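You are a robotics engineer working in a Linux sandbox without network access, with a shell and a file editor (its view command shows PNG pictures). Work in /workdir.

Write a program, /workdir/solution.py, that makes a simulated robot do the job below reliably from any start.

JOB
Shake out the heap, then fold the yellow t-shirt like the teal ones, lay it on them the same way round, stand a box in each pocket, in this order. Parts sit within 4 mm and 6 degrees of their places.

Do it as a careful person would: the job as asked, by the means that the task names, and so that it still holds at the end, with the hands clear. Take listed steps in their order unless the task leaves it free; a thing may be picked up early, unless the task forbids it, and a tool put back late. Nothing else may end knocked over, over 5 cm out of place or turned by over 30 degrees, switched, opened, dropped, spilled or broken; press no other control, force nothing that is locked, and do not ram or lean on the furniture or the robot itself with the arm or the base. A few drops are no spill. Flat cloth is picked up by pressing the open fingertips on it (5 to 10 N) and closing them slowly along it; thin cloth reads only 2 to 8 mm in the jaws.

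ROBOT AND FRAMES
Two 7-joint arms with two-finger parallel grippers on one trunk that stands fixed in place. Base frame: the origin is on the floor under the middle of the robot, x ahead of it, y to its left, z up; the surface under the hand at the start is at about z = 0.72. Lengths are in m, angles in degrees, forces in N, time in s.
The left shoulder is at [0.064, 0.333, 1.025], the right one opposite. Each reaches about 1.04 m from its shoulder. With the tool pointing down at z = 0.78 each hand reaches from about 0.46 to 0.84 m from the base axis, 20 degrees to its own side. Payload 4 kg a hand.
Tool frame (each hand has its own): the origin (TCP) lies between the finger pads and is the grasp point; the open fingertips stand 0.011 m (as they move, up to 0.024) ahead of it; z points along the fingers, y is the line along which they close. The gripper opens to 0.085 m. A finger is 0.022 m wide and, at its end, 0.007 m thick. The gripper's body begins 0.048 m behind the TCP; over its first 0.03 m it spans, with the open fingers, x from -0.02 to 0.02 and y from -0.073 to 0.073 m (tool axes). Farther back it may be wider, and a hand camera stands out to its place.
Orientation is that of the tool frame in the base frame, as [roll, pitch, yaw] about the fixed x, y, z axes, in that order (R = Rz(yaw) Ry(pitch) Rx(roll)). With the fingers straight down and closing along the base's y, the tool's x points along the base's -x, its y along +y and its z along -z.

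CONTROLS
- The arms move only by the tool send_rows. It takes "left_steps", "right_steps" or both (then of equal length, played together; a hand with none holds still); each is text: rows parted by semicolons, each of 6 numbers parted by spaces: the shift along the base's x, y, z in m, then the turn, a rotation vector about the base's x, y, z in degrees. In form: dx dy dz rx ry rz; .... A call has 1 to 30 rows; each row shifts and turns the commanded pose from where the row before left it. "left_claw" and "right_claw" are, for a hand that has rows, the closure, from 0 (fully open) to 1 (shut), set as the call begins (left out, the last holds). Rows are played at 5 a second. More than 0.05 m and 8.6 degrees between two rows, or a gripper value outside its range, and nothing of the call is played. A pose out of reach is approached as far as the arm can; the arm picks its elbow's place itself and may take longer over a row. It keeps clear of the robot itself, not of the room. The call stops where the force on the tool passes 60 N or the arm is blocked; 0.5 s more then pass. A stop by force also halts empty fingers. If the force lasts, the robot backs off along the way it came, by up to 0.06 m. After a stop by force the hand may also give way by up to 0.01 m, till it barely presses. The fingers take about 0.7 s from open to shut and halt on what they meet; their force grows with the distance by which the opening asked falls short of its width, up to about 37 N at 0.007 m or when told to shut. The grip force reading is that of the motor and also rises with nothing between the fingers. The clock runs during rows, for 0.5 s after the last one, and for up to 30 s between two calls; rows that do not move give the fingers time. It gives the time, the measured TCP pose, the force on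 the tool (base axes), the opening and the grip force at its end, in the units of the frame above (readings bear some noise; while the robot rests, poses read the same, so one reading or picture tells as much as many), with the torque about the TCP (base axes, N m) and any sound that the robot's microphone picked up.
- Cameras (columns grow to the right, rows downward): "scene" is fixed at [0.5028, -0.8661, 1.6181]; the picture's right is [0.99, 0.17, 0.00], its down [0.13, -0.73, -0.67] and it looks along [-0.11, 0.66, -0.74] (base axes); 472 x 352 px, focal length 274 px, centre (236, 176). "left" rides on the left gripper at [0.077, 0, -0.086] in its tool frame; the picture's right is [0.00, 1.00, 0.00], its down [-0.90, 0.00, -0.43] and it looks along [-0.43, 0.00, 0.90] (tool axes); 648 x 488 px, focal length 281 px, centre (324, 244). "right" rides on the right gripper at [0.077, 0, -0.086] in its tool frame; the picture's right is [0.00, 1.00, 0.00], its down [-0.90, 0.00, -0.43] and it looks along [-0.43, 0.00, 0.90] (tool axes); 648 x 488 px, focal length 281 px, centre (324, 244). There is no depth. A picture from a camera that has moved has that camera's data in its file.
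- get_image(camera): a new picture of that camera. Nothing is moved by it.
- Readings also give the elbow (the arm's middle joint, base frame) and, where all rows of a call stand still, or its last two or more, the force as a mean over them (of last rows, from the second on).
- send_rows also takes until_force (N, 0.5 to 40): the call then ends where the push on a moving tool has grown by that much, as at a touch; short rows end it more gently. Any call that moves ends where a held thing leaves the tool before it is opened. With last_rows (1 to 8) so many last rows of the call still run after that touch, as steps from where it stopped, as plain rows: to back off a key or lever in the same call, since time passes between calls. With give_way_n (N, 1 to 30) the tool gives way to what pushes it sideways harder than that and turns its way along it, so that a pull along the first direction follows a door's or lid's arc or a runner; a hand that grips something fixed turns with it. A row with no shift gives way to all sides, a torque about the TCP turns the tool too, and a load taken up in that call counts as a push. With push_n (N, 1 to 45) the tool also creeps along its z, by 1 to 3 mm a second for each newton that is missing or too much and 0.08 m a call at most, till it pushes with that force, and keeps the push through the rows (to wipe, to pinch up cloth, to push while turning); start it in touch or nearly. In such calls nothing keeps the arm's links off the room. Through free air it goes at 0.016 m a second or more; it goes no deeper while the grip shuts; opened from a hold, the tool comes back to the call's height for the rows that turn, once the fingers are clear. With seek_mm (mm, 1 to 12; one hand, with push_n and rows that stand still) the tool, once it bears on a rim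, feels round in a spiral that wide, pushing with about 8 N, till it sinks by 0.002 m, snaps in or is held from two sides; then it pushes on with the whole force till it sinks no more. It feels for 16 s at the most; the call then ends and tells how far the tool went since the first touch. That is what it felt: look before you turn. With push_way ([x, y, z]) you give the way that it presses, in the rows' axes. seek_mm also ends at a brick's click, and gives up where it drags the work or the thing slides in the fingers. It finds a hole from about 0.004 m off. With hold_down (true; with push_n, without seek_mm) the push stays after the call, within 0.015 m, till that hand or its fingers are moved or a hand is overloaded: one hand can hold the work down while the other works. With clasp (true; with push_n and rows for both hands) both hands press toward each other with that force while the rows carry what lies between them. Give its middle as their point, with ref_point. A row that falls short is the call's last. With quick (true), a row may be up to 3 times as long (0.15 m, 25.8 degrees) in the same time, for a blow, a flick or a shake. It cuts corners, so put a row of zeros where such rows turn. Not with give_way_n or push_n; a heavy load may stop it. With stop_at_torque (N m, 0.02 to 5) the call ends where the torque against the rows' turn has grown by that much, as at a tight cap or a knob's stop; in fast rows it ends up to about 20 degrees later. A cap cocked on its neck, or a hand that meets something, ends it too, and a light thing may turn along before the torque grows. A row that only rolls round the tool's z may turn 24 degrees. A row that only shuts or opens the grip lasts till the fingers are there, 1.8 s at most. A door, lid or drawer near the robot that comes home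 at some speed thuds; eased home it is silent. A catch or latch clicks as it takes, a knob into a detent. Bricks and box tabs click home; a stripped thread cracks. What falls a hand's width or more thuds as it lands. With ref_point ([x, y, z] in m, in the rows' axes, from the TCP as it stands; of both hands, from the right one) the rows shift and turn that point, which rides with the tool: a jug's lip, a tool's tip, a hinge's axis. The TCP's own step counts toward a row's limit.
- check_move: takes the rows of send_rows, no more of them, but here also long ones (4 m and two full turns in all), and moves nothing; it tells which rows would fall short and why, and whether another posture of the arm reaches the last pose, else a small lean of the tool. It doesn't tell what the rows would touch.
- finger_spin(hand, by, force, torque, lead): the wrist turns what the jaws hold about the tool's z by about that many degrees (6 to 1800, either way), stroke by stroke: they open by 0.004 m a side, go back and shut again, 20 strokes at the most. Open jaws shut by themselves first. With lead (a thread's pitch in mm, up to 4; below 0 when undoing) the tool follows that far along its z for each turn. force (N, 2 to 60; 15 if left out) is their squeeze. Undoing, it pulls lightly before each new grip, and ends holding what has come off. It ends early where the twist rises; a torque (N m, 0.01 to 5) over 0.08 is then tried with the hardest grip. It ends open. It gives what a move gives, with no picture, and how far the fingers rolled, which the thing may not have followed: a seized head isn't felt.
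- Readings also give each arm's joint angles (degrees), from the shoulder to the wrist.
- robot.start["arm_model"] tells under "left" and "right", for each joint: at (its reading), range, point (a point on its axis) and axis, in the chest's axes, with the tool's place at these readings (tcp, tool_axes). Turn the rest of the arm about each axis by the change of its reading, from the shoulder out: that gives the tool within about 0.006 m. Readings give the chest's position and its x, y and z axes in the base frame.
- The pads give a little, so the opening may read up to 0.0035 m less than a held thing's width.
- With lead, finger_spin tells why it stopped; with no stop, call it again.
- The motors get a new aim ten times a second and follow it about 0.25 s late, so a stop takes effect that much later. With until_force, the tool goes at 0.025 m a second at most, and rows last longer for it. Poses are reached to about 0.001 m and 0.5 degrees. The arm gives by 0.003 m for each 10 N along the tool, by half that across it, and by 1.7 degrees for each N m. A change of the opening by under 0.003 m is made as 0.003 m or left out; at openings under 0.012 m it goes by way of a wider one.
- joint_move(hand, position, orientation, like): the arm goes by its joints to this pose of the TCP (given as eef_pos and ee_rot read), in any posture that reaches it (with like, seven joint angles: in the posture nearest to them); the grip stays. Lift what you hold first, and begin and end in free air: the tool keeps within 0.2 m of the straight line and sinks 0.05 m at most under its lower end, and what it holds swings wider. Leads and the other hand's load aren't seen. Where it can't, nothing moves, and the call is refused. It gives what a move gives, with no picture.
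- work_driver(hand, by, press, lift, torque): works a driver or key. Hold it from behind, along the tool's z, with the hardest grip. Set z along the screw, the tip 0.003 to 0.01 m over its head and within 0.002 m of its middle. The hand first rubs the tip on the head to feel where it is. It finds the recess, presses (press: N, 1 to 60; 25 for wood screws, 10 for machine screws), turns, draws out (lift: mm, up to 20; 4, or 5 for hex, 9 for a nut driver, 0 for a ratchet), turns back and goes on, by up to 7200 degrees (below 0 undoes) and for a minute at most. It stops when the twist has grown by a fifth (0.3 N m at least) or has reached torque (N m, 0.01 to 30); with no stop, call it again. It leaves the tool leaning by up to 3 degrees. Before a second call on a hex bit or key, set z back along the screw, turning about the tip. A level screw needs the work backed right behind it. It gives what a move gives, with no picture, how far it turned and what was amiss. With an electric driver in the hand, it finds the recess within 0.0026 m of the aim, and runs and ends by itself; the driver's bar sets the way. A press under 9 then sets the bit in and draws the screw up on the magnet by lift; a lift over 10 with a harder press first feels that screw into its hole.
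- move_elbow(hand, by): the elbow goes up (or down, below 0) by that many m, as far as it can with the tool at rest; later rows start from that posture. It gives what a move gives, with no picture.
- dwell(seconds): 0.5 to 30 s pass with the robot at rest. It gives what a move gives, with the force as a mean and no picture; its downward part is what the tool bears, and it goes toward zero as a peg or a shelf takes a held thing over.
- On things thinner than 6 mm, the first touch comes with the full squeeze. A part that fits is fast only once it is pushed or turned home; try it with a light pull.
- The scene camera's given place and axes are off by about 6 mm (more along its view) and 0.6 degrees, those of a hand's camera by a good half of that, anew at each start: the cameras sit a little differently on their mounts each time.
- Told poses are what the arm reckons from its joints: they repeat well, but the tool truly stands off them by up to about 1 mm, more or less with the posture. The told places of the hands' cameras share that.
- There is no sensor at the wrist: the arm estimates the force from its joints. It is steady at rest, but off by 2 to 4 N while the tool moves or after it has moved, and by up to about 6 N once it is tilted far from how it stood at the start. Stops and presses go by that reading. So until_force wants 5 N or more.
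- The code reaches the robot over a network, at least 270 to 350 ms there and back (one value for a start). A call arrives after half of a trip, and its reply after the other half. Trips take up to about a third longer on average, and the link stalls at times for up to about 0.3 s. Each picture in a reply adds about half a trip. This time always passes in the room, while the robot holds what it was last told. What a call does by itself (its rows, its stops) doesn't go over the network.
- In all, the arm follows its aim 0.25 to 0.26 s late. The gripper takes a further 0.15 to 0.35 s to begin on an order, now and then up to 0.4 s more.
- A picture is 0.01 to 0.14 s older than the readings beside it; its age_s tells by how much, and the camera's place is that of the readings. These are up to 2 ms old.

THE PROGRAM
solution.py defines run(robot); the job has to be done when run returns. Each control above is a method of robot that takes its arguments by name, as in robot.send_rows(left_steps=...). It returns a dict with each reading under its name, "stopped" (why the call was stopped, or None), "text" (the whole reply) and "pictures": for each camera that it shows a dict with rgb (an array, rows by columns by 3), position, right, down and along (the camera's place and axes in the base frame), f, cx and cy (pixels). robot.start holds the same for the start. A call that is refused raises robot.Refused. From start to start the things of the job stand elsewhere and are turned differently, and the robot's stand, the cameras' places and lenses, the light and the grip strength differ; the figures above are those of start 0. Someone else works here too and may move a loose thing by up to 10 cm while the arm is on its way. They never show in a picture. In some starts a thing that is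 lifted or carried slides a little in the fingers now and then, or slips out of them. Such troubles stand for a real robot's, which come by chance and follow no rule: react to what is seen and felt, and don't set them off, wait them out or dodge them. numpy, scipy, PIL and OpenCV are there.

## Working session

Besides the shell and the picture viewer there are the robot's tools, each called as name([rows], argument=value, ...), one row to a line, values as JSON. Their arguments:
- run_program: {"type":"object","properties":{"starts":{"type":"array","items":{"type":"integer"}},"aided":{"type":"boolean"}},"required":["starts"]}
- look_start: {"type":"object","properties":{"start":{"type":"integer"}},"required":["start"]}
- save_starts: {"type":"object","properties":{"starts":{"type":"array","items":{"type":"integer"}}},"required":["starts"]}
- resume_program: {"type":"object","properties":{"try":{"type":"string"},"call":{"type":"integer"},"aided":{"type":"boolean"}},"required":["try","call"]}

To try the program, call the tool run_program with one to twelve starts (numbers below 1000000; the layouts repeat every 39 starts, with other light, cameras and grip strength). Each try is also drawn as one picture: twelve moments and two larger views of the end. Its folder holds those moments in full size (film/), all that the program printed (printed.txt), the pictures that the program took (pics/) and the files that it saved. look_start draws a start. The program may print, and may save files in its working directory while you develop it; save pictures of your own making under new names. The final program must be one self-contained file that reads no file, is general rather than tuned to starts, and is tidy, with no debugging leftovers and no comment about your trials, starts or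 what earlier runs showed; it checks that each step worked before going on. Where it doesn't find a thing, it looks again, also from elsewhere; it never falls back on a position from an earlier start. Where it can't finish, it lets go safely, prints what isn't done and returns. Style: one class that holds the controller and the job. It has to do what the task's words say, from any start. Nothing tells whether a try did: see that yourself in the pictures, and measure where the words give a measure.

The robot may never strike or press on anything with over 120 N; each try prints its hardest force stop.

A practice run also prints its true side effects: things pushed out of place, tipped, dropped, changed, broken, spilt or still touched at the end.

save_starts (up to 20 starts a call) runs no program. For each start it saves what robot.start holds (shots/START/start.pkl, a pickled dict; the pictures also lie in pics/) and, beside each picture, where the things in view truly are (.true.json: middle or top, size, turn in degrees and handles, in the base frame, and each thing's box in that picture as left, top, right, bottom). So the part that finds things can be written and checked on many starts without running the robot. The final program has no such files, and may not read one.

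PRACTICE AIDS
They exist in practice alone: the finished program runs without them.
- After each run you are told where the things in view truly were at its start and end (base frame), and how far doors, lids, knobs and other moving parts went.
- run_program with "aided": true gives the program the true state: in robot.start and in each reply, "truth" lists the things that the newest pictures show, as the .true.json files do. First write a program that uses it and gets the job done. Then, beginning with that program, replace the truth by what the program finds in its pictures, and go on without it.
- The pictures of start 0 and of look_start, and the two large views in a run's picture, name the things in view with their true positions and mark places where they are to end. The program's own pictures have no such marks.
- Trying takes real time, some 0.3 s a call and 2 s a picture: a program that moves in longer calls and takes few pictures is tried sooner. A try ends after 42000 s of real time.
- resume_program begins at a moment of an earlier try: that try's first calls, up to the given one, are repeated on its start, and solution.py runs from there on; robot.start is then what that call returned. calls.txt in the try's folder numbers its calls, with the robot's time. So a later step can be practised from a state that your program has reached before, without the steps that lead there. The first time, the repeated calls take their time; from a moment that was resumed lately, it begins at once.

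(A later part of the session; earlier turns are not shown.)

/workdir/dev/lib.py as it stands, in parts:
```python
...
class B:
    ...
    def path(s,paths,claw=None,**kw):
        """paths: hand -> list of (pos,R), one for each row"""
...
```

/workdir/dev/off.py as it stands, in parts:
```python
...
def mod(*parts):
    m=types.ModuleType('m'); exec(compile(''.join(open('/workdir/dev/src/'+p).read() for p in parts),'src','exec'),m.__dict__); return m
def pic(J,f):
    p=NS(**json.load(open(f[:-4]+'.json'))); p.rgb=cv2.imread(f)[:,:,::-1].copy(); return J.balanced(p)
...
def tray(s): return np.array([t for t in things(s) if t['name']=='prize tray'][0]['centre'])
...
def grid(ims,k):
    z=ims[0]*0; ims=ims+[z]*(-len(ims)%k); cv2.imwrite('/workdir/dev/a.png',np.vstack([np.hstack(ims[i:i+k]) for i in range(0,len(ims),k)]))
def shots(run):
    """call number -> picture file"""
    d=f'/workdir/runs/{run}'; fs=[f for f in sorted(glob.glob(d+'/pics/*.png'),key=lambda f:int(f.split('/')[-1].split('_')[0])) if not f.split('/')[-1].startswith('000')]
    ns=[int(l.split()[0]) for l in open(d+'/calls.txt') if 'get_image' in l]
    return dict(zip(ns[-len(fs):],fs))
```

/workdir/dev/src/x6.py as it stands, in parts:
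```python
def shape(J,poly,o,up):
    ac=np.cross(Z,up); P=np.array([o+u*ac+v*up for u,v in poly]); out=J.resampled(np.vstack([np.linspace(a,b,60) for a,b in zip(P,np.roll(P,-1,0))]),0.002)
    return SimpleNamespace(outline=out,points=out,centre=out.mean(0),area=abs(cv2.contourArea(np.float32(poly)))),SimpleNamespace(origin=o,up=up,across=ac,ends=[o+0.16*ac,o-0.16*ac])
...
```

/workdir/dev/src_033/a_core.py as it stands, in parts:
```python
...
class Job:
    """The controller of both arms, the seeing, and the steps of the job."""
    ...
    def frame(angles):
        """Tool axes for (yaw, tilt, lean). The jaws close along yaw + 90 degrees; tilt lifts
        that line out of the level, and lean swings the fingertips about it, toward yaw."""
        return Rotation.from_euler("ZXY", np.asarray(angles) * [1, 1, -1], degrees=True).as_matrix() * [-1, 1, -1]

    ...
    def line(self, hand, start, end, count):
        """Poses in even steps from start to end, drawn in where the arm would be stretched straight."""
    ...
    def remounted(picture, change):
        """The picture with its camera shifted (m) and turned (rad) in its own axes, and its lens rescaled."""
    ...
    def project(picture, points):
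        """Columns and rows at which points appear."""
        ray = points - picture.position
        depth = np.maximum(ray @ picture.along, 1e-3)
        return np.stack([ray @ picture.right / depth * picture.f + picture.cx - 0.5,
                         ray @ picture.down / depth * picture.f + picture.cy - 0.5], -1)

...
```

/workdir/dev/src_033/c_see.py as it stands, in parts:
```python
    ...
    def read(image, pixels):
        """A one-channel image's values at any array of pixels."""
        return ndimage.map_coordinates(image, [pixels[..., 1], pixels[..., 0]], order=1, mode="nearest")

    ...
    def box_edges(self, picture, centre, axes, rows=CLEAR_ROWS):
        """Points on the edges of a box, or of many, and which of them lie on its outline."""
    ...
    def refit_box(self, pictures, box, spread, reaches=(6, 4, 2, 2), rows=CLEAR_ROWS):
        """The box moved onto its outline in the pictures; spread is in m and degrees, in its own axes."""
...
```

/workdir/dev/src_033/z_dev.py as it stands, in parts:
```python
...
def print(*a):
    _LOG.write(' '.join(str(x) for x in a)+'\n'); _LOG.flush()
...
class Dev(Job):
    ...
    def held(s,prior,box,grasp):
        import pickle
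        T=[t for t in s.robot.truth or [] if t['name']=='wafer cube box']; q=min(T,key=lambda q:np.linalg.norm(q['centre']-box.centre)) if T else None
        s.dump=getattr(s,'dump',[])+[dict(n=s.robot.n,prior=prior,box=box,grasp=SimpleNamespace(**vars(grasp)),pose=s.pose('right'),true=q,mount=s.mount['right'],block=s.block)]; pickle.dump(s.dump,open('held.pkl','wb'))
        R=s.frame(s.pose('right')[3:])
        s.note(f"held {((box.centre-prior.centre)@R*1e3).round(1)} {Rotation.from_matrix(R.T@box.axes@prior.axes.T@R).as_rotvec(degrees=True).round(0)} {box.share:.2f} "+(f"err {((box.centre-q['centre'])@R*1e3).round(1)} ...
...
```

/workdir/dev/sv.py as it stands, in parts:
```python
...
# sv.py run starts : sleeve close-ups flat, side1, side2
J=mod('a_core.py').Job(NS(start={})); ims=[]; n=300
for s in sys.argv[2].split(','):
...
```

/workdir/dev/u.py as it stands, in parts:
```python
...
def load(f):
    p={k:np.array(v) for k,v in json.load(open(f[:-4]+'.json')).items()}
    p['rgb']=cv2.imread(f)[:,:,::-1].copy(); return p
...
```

View /workdir/dev/a.png

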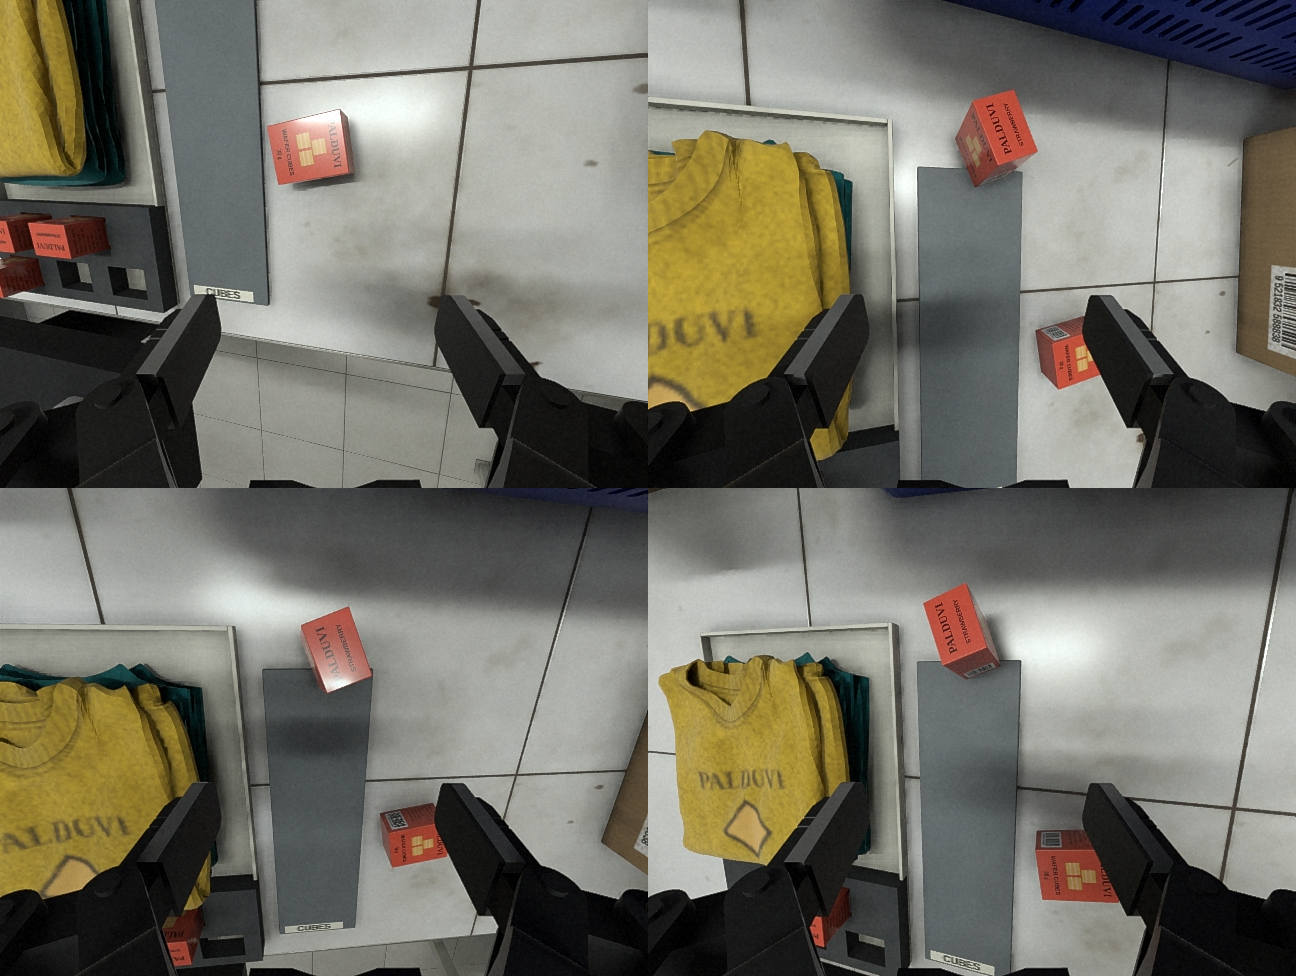

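```bash
cd /workdir/dev; cat > carve.py <<'E'
from off import *
from scipy import ndimage
J=mod('a_core.py').Job(NS(start={}))
g=np.stack(np.meshgrid(np.arange(-.3,.5,.008),np.arange(-.75,.35,.008),np.arange(.74,1.2,.02),indexing='ij'),-1)
free=np.zeros(g.shape[:3]); seen=free.copy()
for s in (7,13,31,2):
    t=tray(s); S=shots(f'033_start{s}'); P=g+[t[0],t[1],0]; ks=sorted(S)
    for k in ks[:22]+ks[22::5][:22]:
        p=pic(J,S[k]); c=p.colour; px=J.project(p,P).astype(np.float32)
        grey=(c.max(-1)<1.22*c.min(-1))&(c[...,1]>.45); grey=ndimage.binary_erosion(grey,iterations=1)
        ok=(px.min(-1)>1)&(px[...,0]<646)&(px[...,1]<285)&((P-p.position)@p.along>.03)
        ij=np.clip(px,0,[647,487]).astype(int); seen+=ok; free+=ok&grey[ij[...,1],ij[...,0]]
occ=(free<=0.04*seen)&(seen>3); np.save('occ.npy',occ)
ims=[]
for iz in (1,5,9,12,14,16,18,20):
    im=np.where(seen[:,:,iz]<=3,128,255*~occ[:,:,iz]).astype('u1')[::-1,::-1]; im=cv2.cvtColor(cv2.resize(im,None,fx=3,fy=3,interpolation=0),cv2.COLOR_GRAY2BGR)
    for x in np.arange(-.2,.5,.1): r=int((g[-1,0,0,0]-x)/.008*3+1); cv2.line(im,(0,r),(im.shape[1],r),(0,0,255) if abs(x)<.01 else (255,180,0),1)
    for y in np.arange(-.7,.35,.1): r=int((g[0,-1,0,1]-y)/.008*3+1); cv2.line(im,(r,0),(r,im.shape[0]),(0,0,255) if abs(y)<.01 else (255,180,0),1)
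    cv2.putText(im,'z=%.2f'%g[0,0,iz,2],(3,290),0,.6,(0,120,0),2); ims.append(im)
grid(ims,4)
E
time python3 carve.py
```

```text
real	0m15.459s
user	0m15.204s
sys	0m0.279s
```

View /workdir/dev/a.png

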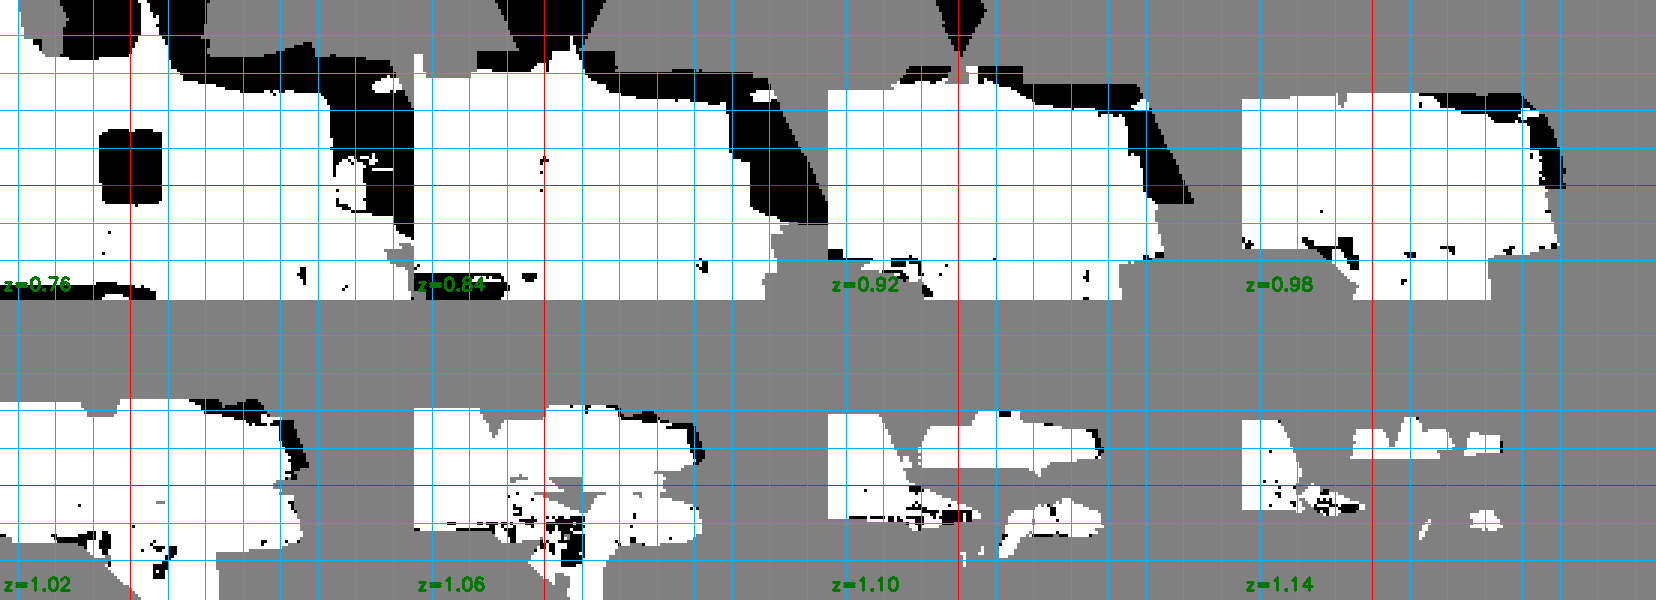

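```bash
cd /workdir/dev; python3 - <<'E'
from off import *
J=mod('a_core.py').Job(NS(start={})); S=shots('033_start7'); t=tray(7)
ks=sorted(S); L=open('../runs/033_start7/log.txt').read().split('\n'); kk=[int(l.split()[0][1:]) for l in L if 'on pile' in l][0]
fs=[S[ks[0]],S[kk],S[min(k for k in ks if k>kk)],'/workdir/shots/7/pics/000_right.png']; ims=[]
for f in fs:
    p=pic(J,f); im=cv2.imread(f); im=cv2.convertScaleAbs(im,alpha=1.5,beta=10)
    for x,z,c in ((.22,1.0,(0,255,0)),(.26,.95,(0,0,255)),(.29,.72,(0,255,255))):
        q=J.project(p,np.array([[t[0]+x,t[1]+y,z] for y in np.arange(-.5,-.09,.05)]))
        for a in q:
            if abs(a).max()<2000: cv2.circle(im,tuple(int(v) for v in a),3,c,-1)
    ims.append(im)
grid(ims,2)
E
```

```text
(no output)
```

View /workdir/dev/a.png

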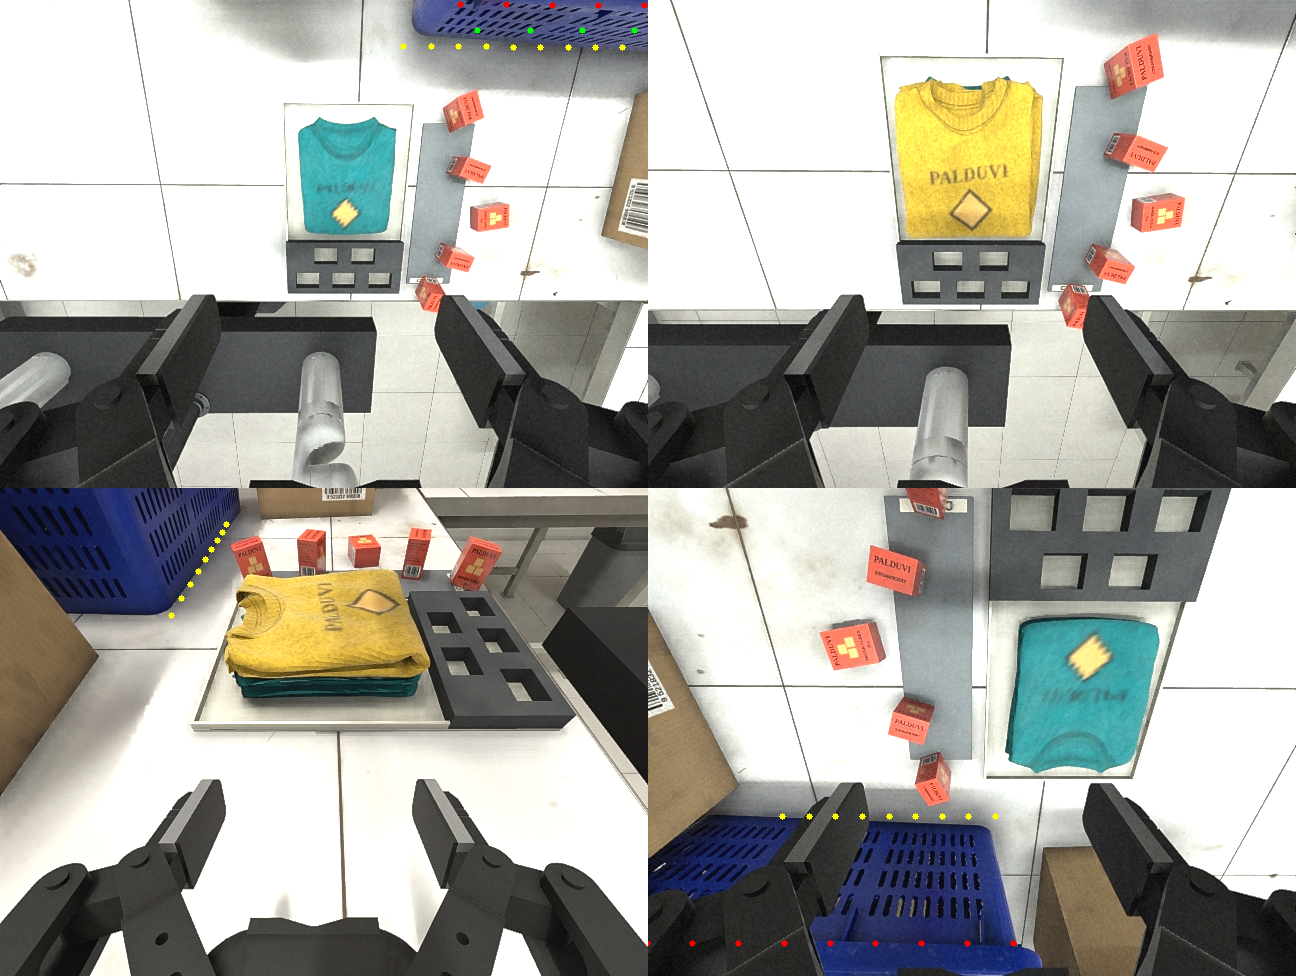

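```bash
cd /workdir; grep -v "pic \|sits\|reset\|pockets \[" runs/033_start31/log.txt | sed -n '/#231 /,/#440/p' | grep -v "out of reach" | cut -c1-215 | head -50; echo; grep -B6 -A12 "turned too far" runs/033_start27/log.txt | grep -v "pic \|sits\|reset" | cut -c1-215; cat dev/t8.py
```

```text
box [ 0.562 -0.553  0.756] tilt 0 share 0.88 err [ 1.   0.8 -1.3] yaw 0 truetilt 0 cost 25 4 0.034 [563, -551, 781, -103, 0, 12] [247, -463, 779, 90, 0, 12]
#251 t=625 hover [-0.2  0.7  0.1] 0.90 | r [563, -550, 831, -103, 0, 12] F[-1, 1, 1] gap 0.0504 j[-1, 16, 84, 53]
#257 t=634 held [-1.8  0.2  2. ] [-0.  4. -2.] 0.60 err [-0.6  0.4  1.7] tilt 4/0 | r [562, -550, 807, -103, 0, 12] F[0, 1, -1] gap 0.0324 j[-1, 17, 83, 49]
#260 t=642 held [ 0.9 -0.3  4.3] [ 1. 13.  1.] 0.53 err [-2.5 -0.4  0.5] tilt 13/5 | r [247, -467, 816, 88, 0, 16] F[1, 0, 0] gap 0.0324 j[32, -35, -4, 42]
#260 t=642 rim [ 0.6 -0.4  0.3 30.4] 0.50 | r [247, -467, 816, 88, 0, 16] F[1, 0, 0] gap 0.0324 j[32, -35, -4, 42]
#262 t=645 held [-12.4   1.3   4.7] [ 1. 12.  1.] 0.67 err [-14.8   0.9   5.1] tilt 12/19 | r [249, -474, 818, 90, 1, 30] F[-1, 0, 0] gap 0.0324 j[31, -34, 2, 59]
#262 t=645 rim [  0.4  -0.2   0.1 -93.3] 0.68 | r [249, -474, 818, 90, 1, 30] F[-1, 0, 0] gap 0.0324 j[31, -34, 2, 59]
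#264 t=647 held [0.2 0.3 0.1] [-1.  1. -0.] 0.80 err [-14.3   1.2   5.3] tilt 1/31 | r [250, -492, 810, 91, 2, 42] F[-1, -1, -2] gap 0.0324 j[28, -32, 4, 73]
#264 t=647 rim [  1.3  -2.3   1.5 -15.2] 0.53 | r [250, -492, 810, 91, 2, 42] F[-1, -1, -2] gap 0.0324 j[28, -32, 4, 73]
#267 t=654 held [  2.1  -1.3 -12.9] [ -1. -26.  -1.] 0.62 err [ 2.5 -0.9  1.8] tilt 26/49 | r [250, -494, 777, 90, 1, 43] F[0, 3, 8] gap 0.0320 j[26, -35, 7, 70]
#267 t=654 above 0.0021 off 0.0245 turn 26 0.62 | r [250, -494, 777, 90, 1, 43] F[0, 3, 8] gap 0.0320 j[26, -35, 7, 70]
#269 t=656 held [-6.7 -0.4 -8.5] [ 1. 49. -1.] 0.57 err [-7.5  0.7  5.1] tilt 49/49 | r [250, -497, 808, 90, 1, 42] F[0, -1, 0] gap 0.0320 j[28, -33, 5, 73]
#269 t=656 rim [ 0.4 -0.1 -0.4 27.7] 0.74 | r [250, -497, 808, 90, 1, 42] F[0, -1, 0] gap 0.0320 j[28, -33, 5, 73]
the box has turned too far in the fingers
  #272 !! [] stopped in row 1 (right hand): the arm was blocked (hand on something outside); the comman [-54, 15, -38, 87, 9, 81, -9] [-19, 67, 15, 60, -3, 115, 11]
  #274 !! [] stopped in row 4 (right hand): the arm was blocked (hand on something outside); the comman [-54, 15, -38, 87, 9, 81, -9] [-12, 70, 26, 53, -2, 117, 22]
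box [ 0.419 -0.518  0.747] tilt 90 share 0.96 err [ 0.6  0.7 -0.9] yaw -1 truetilt 90 cost 1535 None 0.034 [433, -515, 758, 179, 17, 0] [371, -710, 756, 180, 0, 0]
box [ 0.574 -0.621  0.756] tilt 1 share 0.94 err [ 0.6  0.7 -1.3] yaw 0 truetilt 0 cost 15 2 0.048 [575, -619, 781, -104, -1, 13] [250, -380, 779, -180, 0, 12]
#306 t=732 hover [-0.1 -0.1 -0.9] 0.97 | r [576, -618, 831, -104, -1, 13] F[-1, 1, 0] gap 0.0644 j[-16, 29, 82, 61]
#312 t=741 held [-0.6  0.2  2.3] [ 0.  4. -0.] 0.77 err [-1.1  0.3  3.4] tilt 4/2 | r [575, -619, 806, -103, -1, 13] F[0, 1, -2] gap 0.0464 j[-15, 29, 81, 58]
#315 t=748 held [1.7 0.4 3.9] [-0. -3.  0.] 0.73 err [-1.5 -0.   3. ] tilt 3/6 | r [253, -379, 817, 180, 0, 16] F[-1, 1, 0] gap 0.0460 j[-5, 8, 2, 37]
#315 t=748 rim [ 0.2 -0.2 -0.2 20. ] 0.62 | r [253, -379, 817, 180, 0, 16] F[-1, 1, 0] gap 0.0460 j[-5, 8, 2, 37]
#318 t=755 held [-1.5  0.3  0.8] [ 0. -4. -0.] 0.67 err [-2.5 -0.6  3.6] tilt 4/4 | r [251, -380, 785, -180, 0, 13] F[0, 0, 0] gap 0.0460 j[-3, 10, 2, 25]
#318 t=755 above 0.0000 off 0.0010 turn 4 0.67 | r [251, -380, 785, -180, 0, 13] F[0, 0, 0] gap 0.0460 j[-3, 10, 2, 25]
box [ 0.419 -0.519  0.747] tilt 89 share 0.97 err [ 1.   0.1 -0.9] yaw 2 truetilt 90 cost 1511 None 0.034 [434, -515, 758, 180, 20, 6] [317, -704, 766, 30, 0, -84]
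box [ 0.419 -0.519  0.747] tilt 88 share 0.97 err [ 1.2  0.  -1.3] yaw 4 truetilt 90 cost 1582 None 0.034 [433, -515, 758, 179, 19, -2] [371, -711, 756, 180, 0, 0]
box [ 0.419 -0.519  0.747] tilt 89 share 0.99 err [ 0.7 -0.2 -1. ] yaw 0 truetilt 90 cost 1528 None 0.034 [434, -515, 758, 179, 20, 6] [318, -704, 766, 30, 0, -84]
box [ 0.419 -0.519  0.746] tilt 90 share 0.89 err [ 0.6  0.3 -1.7] yaw 0 truetilt 90 cost 1584 None 0.034 [403, -515, 758, -179, 18, -5] [342, -710, 756, 180, 0, -6]
box [ 0.418 -0.519  0.747] tilt 90 share 0.99 err [ 0.4  0.1 -1.2] yaw -1 truetilt 90 cost 1516 None 0.034 [434, -515, 758, -180, 18, 7] [318, -704, 766, 30, 0, -84]
box [ 0.418 -0.517  0.746] tilt 94 share 0.69 err [-0.2  2.1 -1.7] yaw -22 truetilt 90 cost 1847 None 0.034 [402, -515, 759, -178, 10, -7] [341, -710, 756, 180, 0, -12]
box [ 0.419 -0.519  0.747] tilt 88 share 0.97 err [ 1.2  0.2 -1. ] yaw 4 truetilt 90 cost 1493 None 0.034 [434, -515, 759, 180, 19, 5] [317, -704, 766, 30, 0, -84]
box [ 0.419 -0.519  0.747] tilt 89 share 0.97 err [ 0.8  0.1 -0.8] yaw 0 truetilt 90 cost 1514 None 0.034 [434, -515, 758, 179, 20, 6] [317, -704, 766, 30, 0, -84]
box [ 0.419 -0.516  0.745] tilt 88 share 0.71 err [ 1.3  3.1 -2.6] yaw 8 truetilt 90 cost 1831 None 0.034 [434, -514, 757, 180, 10, 5] [318, -704, 766, 30, 0, -84]
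box [ 0.419 -0.519  0.747] tilt 88 share 0.94 err [ 1.3  0.5 -1.3] yaw 5 truetilt 90 cost 1553 None 0.034 [433, -515, 758, 179, 18, -2] [371, -710, 756, 180, 0, 0]
box [ 0.42  -0.517  0.745] tilt 88 share 0.81 err [ 1.5  2.3 -3. ] yaw 8 truetilt 90 cost 1852 None 0.034 [437, -514, 757, 180, 12, 16] [367, -704, 769, 30, 0, -72]
box [ 0.419 -0.519  0.747] tilt 89 share 0.98 err [ 0.7 -0.  -0.9] yaw 0 truetilt 90 cost 1509 None 0.034 [434, -515, 758, 179, 19, 6] [317, -704, 766, 30, 0, -84]
box [ 0.419 -0.519  0.747] tilt 89 share 0.99 err [ 0.9  0.2 -1.3] yaw 1 truetilt 90 cost 1507 None 0.034 [434, -515, 758, 179, 19, 6] [318, -704, 766, 30, 0, -84]
box [ 0.418 -0.519  0.747] tilt 91 share 1.00 err [ 0.5  0.1 -1.1] yaw -2 truetilt 90 cost 1541 None 0.034 [434, -515, 758, 180, 20, 7] [318, -704, 766, 30, 0, -84]
box [ 0.419 -0.519  0.747] tilt 89 share 0.98 err [ 0.8  0.1 -1. ] yaw 0 truetilt 90 cost 1540 None 0.048 [434, -530, 751, 180, -70, 5] [318, -764, 766, 30, 0, -84]
box [ 0.419 -0.519  0.747] tilt 88 share 0.99 err [ 1.2  0.1 -1.2] yaw 4 truetilt 90 cost 1499 None 0.034 [434, -515, 758, 180, 19, 5] [318, -704, 766, 30, 0, -84]
FAILED not every pocket holds a box
#719 t=1972 end
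real 1798871082.1173317

#303 t=670 held [-0.1  0.2  0.1] [ 0. -1. -0.] 0.80 err [-1.8  2.4  2.5] tilt 1/2 | r [349, -357, 816, 180, 0, 3] F[0, 0, 0] gap 0.0467 j[17, -13, 19, 28]
#303 t=670 rim [ -0.   -0.2   0.5 -33.4] 0.65 | r [349, -357, 816, 180, 0, 3] F[0, 0, 0] gap 0.0467 j[17, -13, 19, 28]
#306 t=677 held [13.3  0.2 -6.6] [ 0. -0. -0.] 0.22 err [4.1 2.1 2.8] tilt 0/38 | r [350, -358, 782, 179, 0, 2] F[4, -4, 10] gap 0.0467 j[15, -20, 25, 20]
#306 t=677 above 0.0007 off 0.0149 turn 0 0.22 | r [350, -358, 782, 179, 0, 2] F[4, -4, 10] gap 0.0467 j[15, -20, 25, 20]
#308 t=679 held [ 8.6 -0.2 -6.7] [ -1. -37.  -0.] 0.95 err [0.2 2.2 2.1] tilt 38/39 | r [345, -356, 812, 179, 0, 3] F[0, -2, -1] gap 0.0467 j[18, -16, 22, 28]
#308 t=679 rim [-2.000e-01  1.000e-01  1.000e-01 -1.729e+02] 0.65 | r [345, -356, 812, 179, 0, 3] F[0, -2, -1] gap 0.0467 j[18, -16, 22, 28]
the box has turned too far in the fingers
#318 t=707 pockets [-4.000e-04  1.000e-04 -1.000e-04 -1.871e-01] 0.94
box [ 0.568 -0.505  0.757] tilt 0 share 1.00 err [-0.7 -2.3 -0.4] yaw 0 truetilt 0 cost 20 4 0.034 [568, -505, 783, -100, 0, 1] [346, -358, 779, -91, 0, 0]
#343 t=750 hover [ 0.3 -1.1  1.2] 0.80 | r [568, -505, 833, -100, 0, 1] F[-1, -1, 0] gap 0.0500 j[-42, 37, 71, 61]
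#349 t=759 held [-0.1  0.7  2.1] [0. 4. 0.] 0.83 err [-3.   0.8  2. ] tilt 3/1 | r [569, -506, 807, -100, 0, 1] F[1, -1, -2] gap 0.0333 j[-40, 38, 70, 58]
#352 t=766 held [ 0.3 -0.  -0.7] [ 0. -1. -0.] 0.80 err [-2.   0.6  1.6] tilt 1/3 | r [345, -356, 817, -91, 0, 4] F[-1, -2, 0] gap 0.0333 j[-42, 45, 44, 33]
#352 t=766 rim [  0.7   0.4   1.7 -40.9] 0.62 | r [345, -356, 817, -91, 0, 4] F[-1, -2, 0] gap 0.0333 j[-42, 45, 44, 33]
#355 t=772 held [-1.   0.6  0. ] [ 0. -2. -1.] 0.86 err [-2.8  1.1  2.2] tilt 2/2 | r [346, -357, 783, -91, 0, 3] F[-1, 0, 0] gap 0.0333 j[-33, 53, 38, 25]
from fake import *
import json,time
m=mod('a_core.py','b_cloth.py','c_see.py','d_boxes.py')
X,Y,Z=np.eye(3)
for s in map(int,sys.argv[1].split(',')):
    r=Fake(s); J=m.Job(r); r.J=J; t=tray(s); J.note=lambda *a:0; J.picture=lambda c:0
    J.collar=X; J.pile=np.array([t[0]+.057,t[1],m.PILE_TOP]); J.block=J.first_block=np.r_[J.pile[0]-.22,J.pile[1],m.POCKET_RIM,-90]
    J.near=.31; J.area=np.array([.53,.2,.72])
    J.swing_to('right',J.view_pose('right',J.pile,.4)); J.stand=lambda ps:J.move({h:[p] for h,p in ps.items()})
    T=[q for q in things(s) if q['name']=='wafer cube box']
    seated=np.zeros(5,bool)
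    for k,q in enumerate(T):
        ground=J.ground(seated)
        cov=np.zeros(ground.shape[:2],bool)
        for o in T[k:]: cov|=np.linalg.norm((ground-o['centre'])[...,:2],axis=-1)<.024
        box=NS(centre=np.array(q['centre']),axes=J.upright(q['yaw']),share=1)
        h=J.height_map(box,cov,ground); t0=time.time()
        cost,grasp,goal=J.plan_box(box,h,seated)
        pose=J.as_pose(*J.tool_for(box,grasp)); J.move({'right':[J.raised(pose,.025)]})
        R=J.route(goal,grasp,h)
        print(s,k,'cost',round(cost),goal.pocket,'t %.1f'%(time.time()-t0),np.round(pose*[1e3,1e3,1e3,1,1,1]).astype(int),'z',np.round(R[:,2]*1e3).astype(int),'x',np.round(R[::3,0]*1e3).astype(int),'strain',J.strain('right',R[:,:3],J.frame(R[:,3:])).max().round())
        if goal.pocket is not None: seated[goal.pocket]=True
```

```bash
cd /workdir/dev; cat > hv.py <<'E'
from off import *
import pickle
# hv.py run_start calls : held-box fits
m=mod('a_core.py','b_cloth.py','c_see.py','d_boxes.py'); J=m.Job(NS(start={})); ims=[]
for arg in sys.argv[1:]:
    run,ks=arg.split(':'); S=shots(run); Dm={d['n']:d for d in pickle.load(open(f'../runs/{run}/held.pkl','rb'))}
    for k in map(int,ks.split(',')):
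        d=Dm[k]; J.block=d['block']; p=J.remounted(pic(J,S[k]),d['mount']); im=cv2.imread(S[k])
        for b,c in ((d['prior'],(255,0,0)),(d['box'],(0,255,0))):
            px,n,u=J.box_edges(p,b.centre,b.axes,410)
            for a in px[u]: cv2.circle(im,tuple(int(round(v)) for v in a),2,c,-1)
        cv2.putText(im,f'{run} {k}',(130,112),0,.5,(0,255,255),1); ims.append(im[100:488,120:528])
grid(ims,4)
E
python3 hv.py 033_start31:257,260,262,264,269 033_start27:303,306,352
```

```text
(no output)
```

View /workdir/dev/a.png

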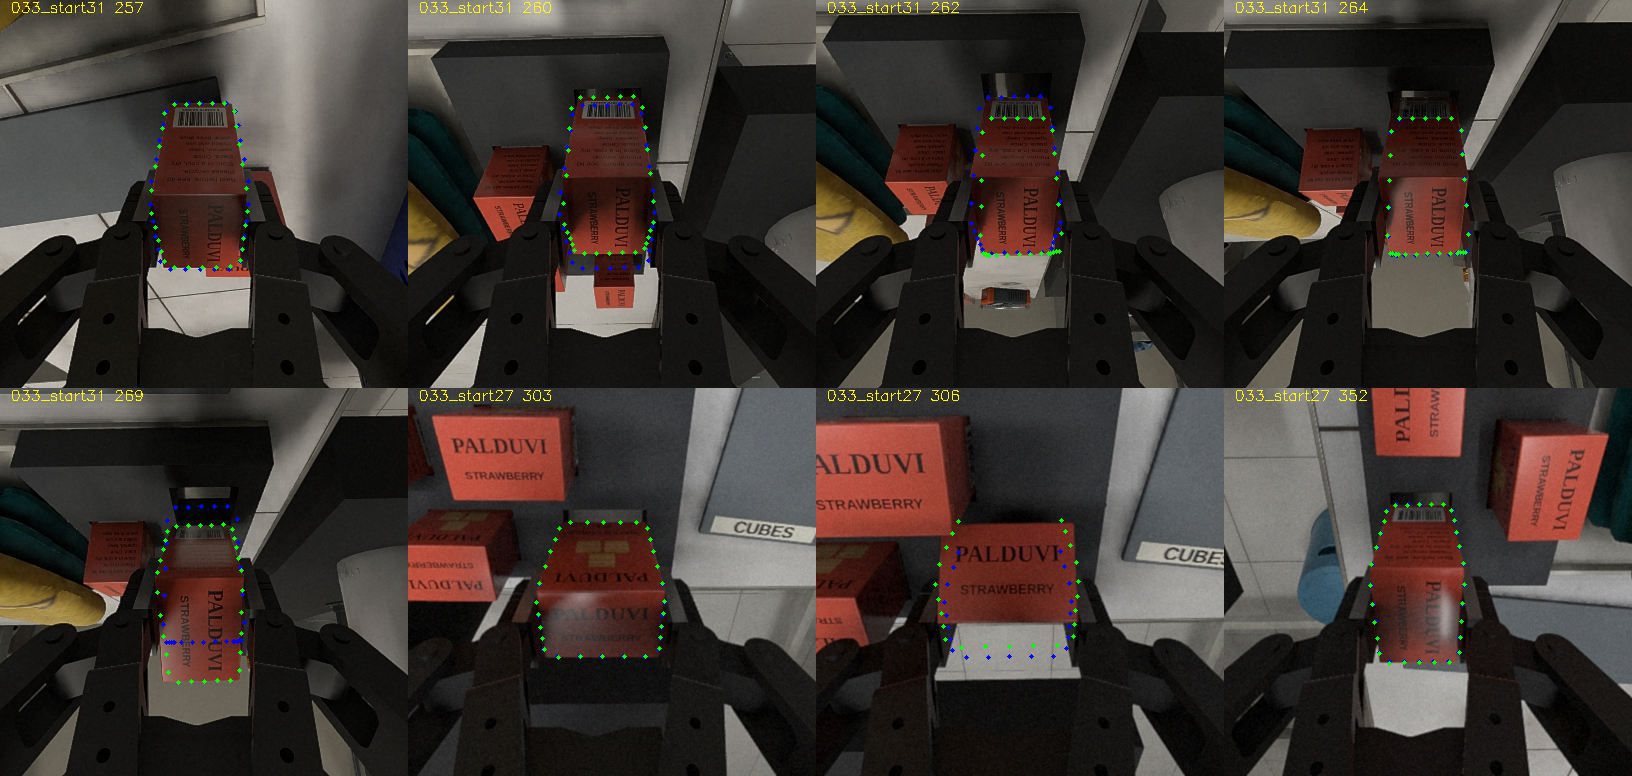

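```bash
cd /workdir/dev; cat > t9.py <<'E'
from off import *
import pickle,os
from scipy.spatial.transform import Rotation
# replay of in-hand fits
m=mod('a_core.py','b_cloth.py','c_see.py','d_boxes.py'); J=m.Job(NS(start={}))
if not os.path.exists('t9.pkl'):
    seqs=[]
    for d in sorted(glob.glob('../runs/03[23]_start*')):
        if not os.path.exists(d+'/held.pkl'): continue
        run=d.split('/')[-1]; S=shots(run); last=-99; lastpose=None
        for e in pickle.load(open(d+'/held.pkl','rb')):
            if e['true'] is None or e['n'] not in S: continue
            e['file']=S[e['n']]; e['run']=run
            if e['n']-last>12: seqs.append([])
            last=e['n']
            if hasattr(e['prior'],'pocket'): continue
            if len(seqs[-1])<4: seqs[-1].append(e)
    pickle.dump(seqs,open('t9.pkl','wb'))
seqs=pickle.load(open('t9.pkl','rb')); print(len(seqs))
def method(kind,p,prior,grasp):
    c=abs(grasp.axes[:,1]); far=J.refit_box([p],prior,np.r_[.005-.004*c,1+6*c],(36,18,8,4,3),rows=410)
    if kind=='old': return far
    t,r,reach=kind
    near=J.refit_box([p],prior,np.r_[t-(t-.001)*c,1+r*c],reach,rows=410)
    return far if far.share>near.share+.15 else near
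kinds=['old',(.003,3,(14,8,4,3)),(.001,1,(12,6,4,3)),(.002,1,(12,6,4,3))]; res={k:[] for k in kinds}; names=[]
for q in seqs:
    ps=[J.remounted(pic(J,e['file']),e['mount']) for e in q]; J.block=q[0]['block']; names+=[(e['run'],e['n']) for e in q]
    for kind in kinds:
        g=NS(**vars(q[0]['grasp']))
        for e,p in zip(q,ps):
            pose=e['pose']; R=J.frame(pose[3:]); axes=R@g.axes.T; prior=NS(centre=pose[:3]-axes@g.tcp,axes=axes)
            b=method(kind,p,prior,g); g.tcp,g.axes=(pose[:3]-b.centre)@b.axes,b.axes.T@R
            res[kind].append([*((b.centre-e['true']['centre'])@R*1e3),np.degrees(np.arccos(b.axes[2,2]))-e['true']['tilt'],b.share])
for k in kinds:
    r=np.array(res[k]); print(k,'mean',r.mean(0).round(2),'std',r.std(0).round(2),'tilt>4:',(abs(r[:,3])>4.5).sum(),'of',len(r))
    for n,x in zip(names,r):
        if abs(x[0]+1)>3.5 or abs(x[3])>6 or x[4]<.45: print('   ',n,x.round(1))
E
time python3 t9.py
```

```text
103
old mean [-1.82 -0.18  2.62 -0.17  0.8 ] std [1.5  0.86 1.14 3.88 0.07] tilt>4: 13 of 225
    ('032_start65', 381) [-2.9 -1.2  4.   8.1  0.7]
    ('032_start65', 384) [-1.7  1.   3.6 -7.5  0.8]
    ('032_start66', 399) [-5.4  0.5  1.4 13.6  0.6]
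    ('032_start70', 420) [-3.3 -0.1  3.7  7.4  0.8]
    ('033_start27', 218) [-3.7  4.3  2.5 12.6  0.7]
    ('033_start27', 259) [-5.3  2.3  1.6 12.5  0.8]
    ('033_start27', 261) [-3.8  1.5  0.9 -6.9  0.7]
    ('033_start31', 260) [-2.5 -0.4  0.5  8.4  0.5]
    ('033_start31', 262) [-14.8   0.9   5.1  -6.7   0.7]
    ('033_start31', 264) [-14.3   1.2   5.3 -29.7   0.8]
    ('033_start5', 289) [ -1.9  -0.3   0.3 -15.4   0.7]
    ('033_start5', 292) [ -1.   -0.4  -1.8 -11.6   0.7]
(0.003, 3, (14, 8, 4, 3)) mean [-1.65 -0.22  2.57 -0.24  0.81] std [0.8  0.81 1.14 3.15 0.07] tilt>4: 8 of 225
    ('032_start65', 381) [-2.7 -1.1  3.9  7.4  0.7]
    ('032_start65', 384) [-1.9  1.   3.7 -7.8  0.7]
    ('033_start31', 260) [-2.  -0.4 -0.4  6.2  0.7]
    ('033_start31', 262) [ -1.9  -0.7   0.4 -14.3   0.6]
    ('033_start31', 264) [ -1.5  -0.6  -2.7 -23.4   0.6]
(0.001, 1, (12, 6, 4, 3)) mean [-1.6  -0.21  2.57 -0.26  0.81] std [0.8  0.81 1.04 2.51 0.07] tilt>4: 4 of 225
    ('032_start65', 381) [-2.4 -1.1  3.7  6.6  0.7]
    ('032_start65', 384) [-1.8  1.1  3.6 -7.8  0.7]
    ('033_start31', 262) [-1.  -0.4  1.9 -6.5  0.6]
(0.002, 1, (12, 6, 4, 3)) mean [-1.63 -0.22  2.53 -0.28  0.81] std [0.79 0.81 1.21 3.33 0.07] tilt>4: 7 of 225
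    ('032_start65', 381) [-2.6 -1.1  3.9  7.2  0.7]
    ('032_start65', 384) [-1.8  1.   3.7 -7.9  0.7]
    ('033_start31', 260) [-1.8 -0.7 -3.  14.2  0.6]
    ('033_start31', 262) [ -1.9  -0.6  -1.6 -17.9   0.6]
    ('033_start31', 264) [ -1.4  -0.5  -3.1 -24.1   0.6]
real	1m35.011s
user	1m34.572s
sys	0m0.216s
```

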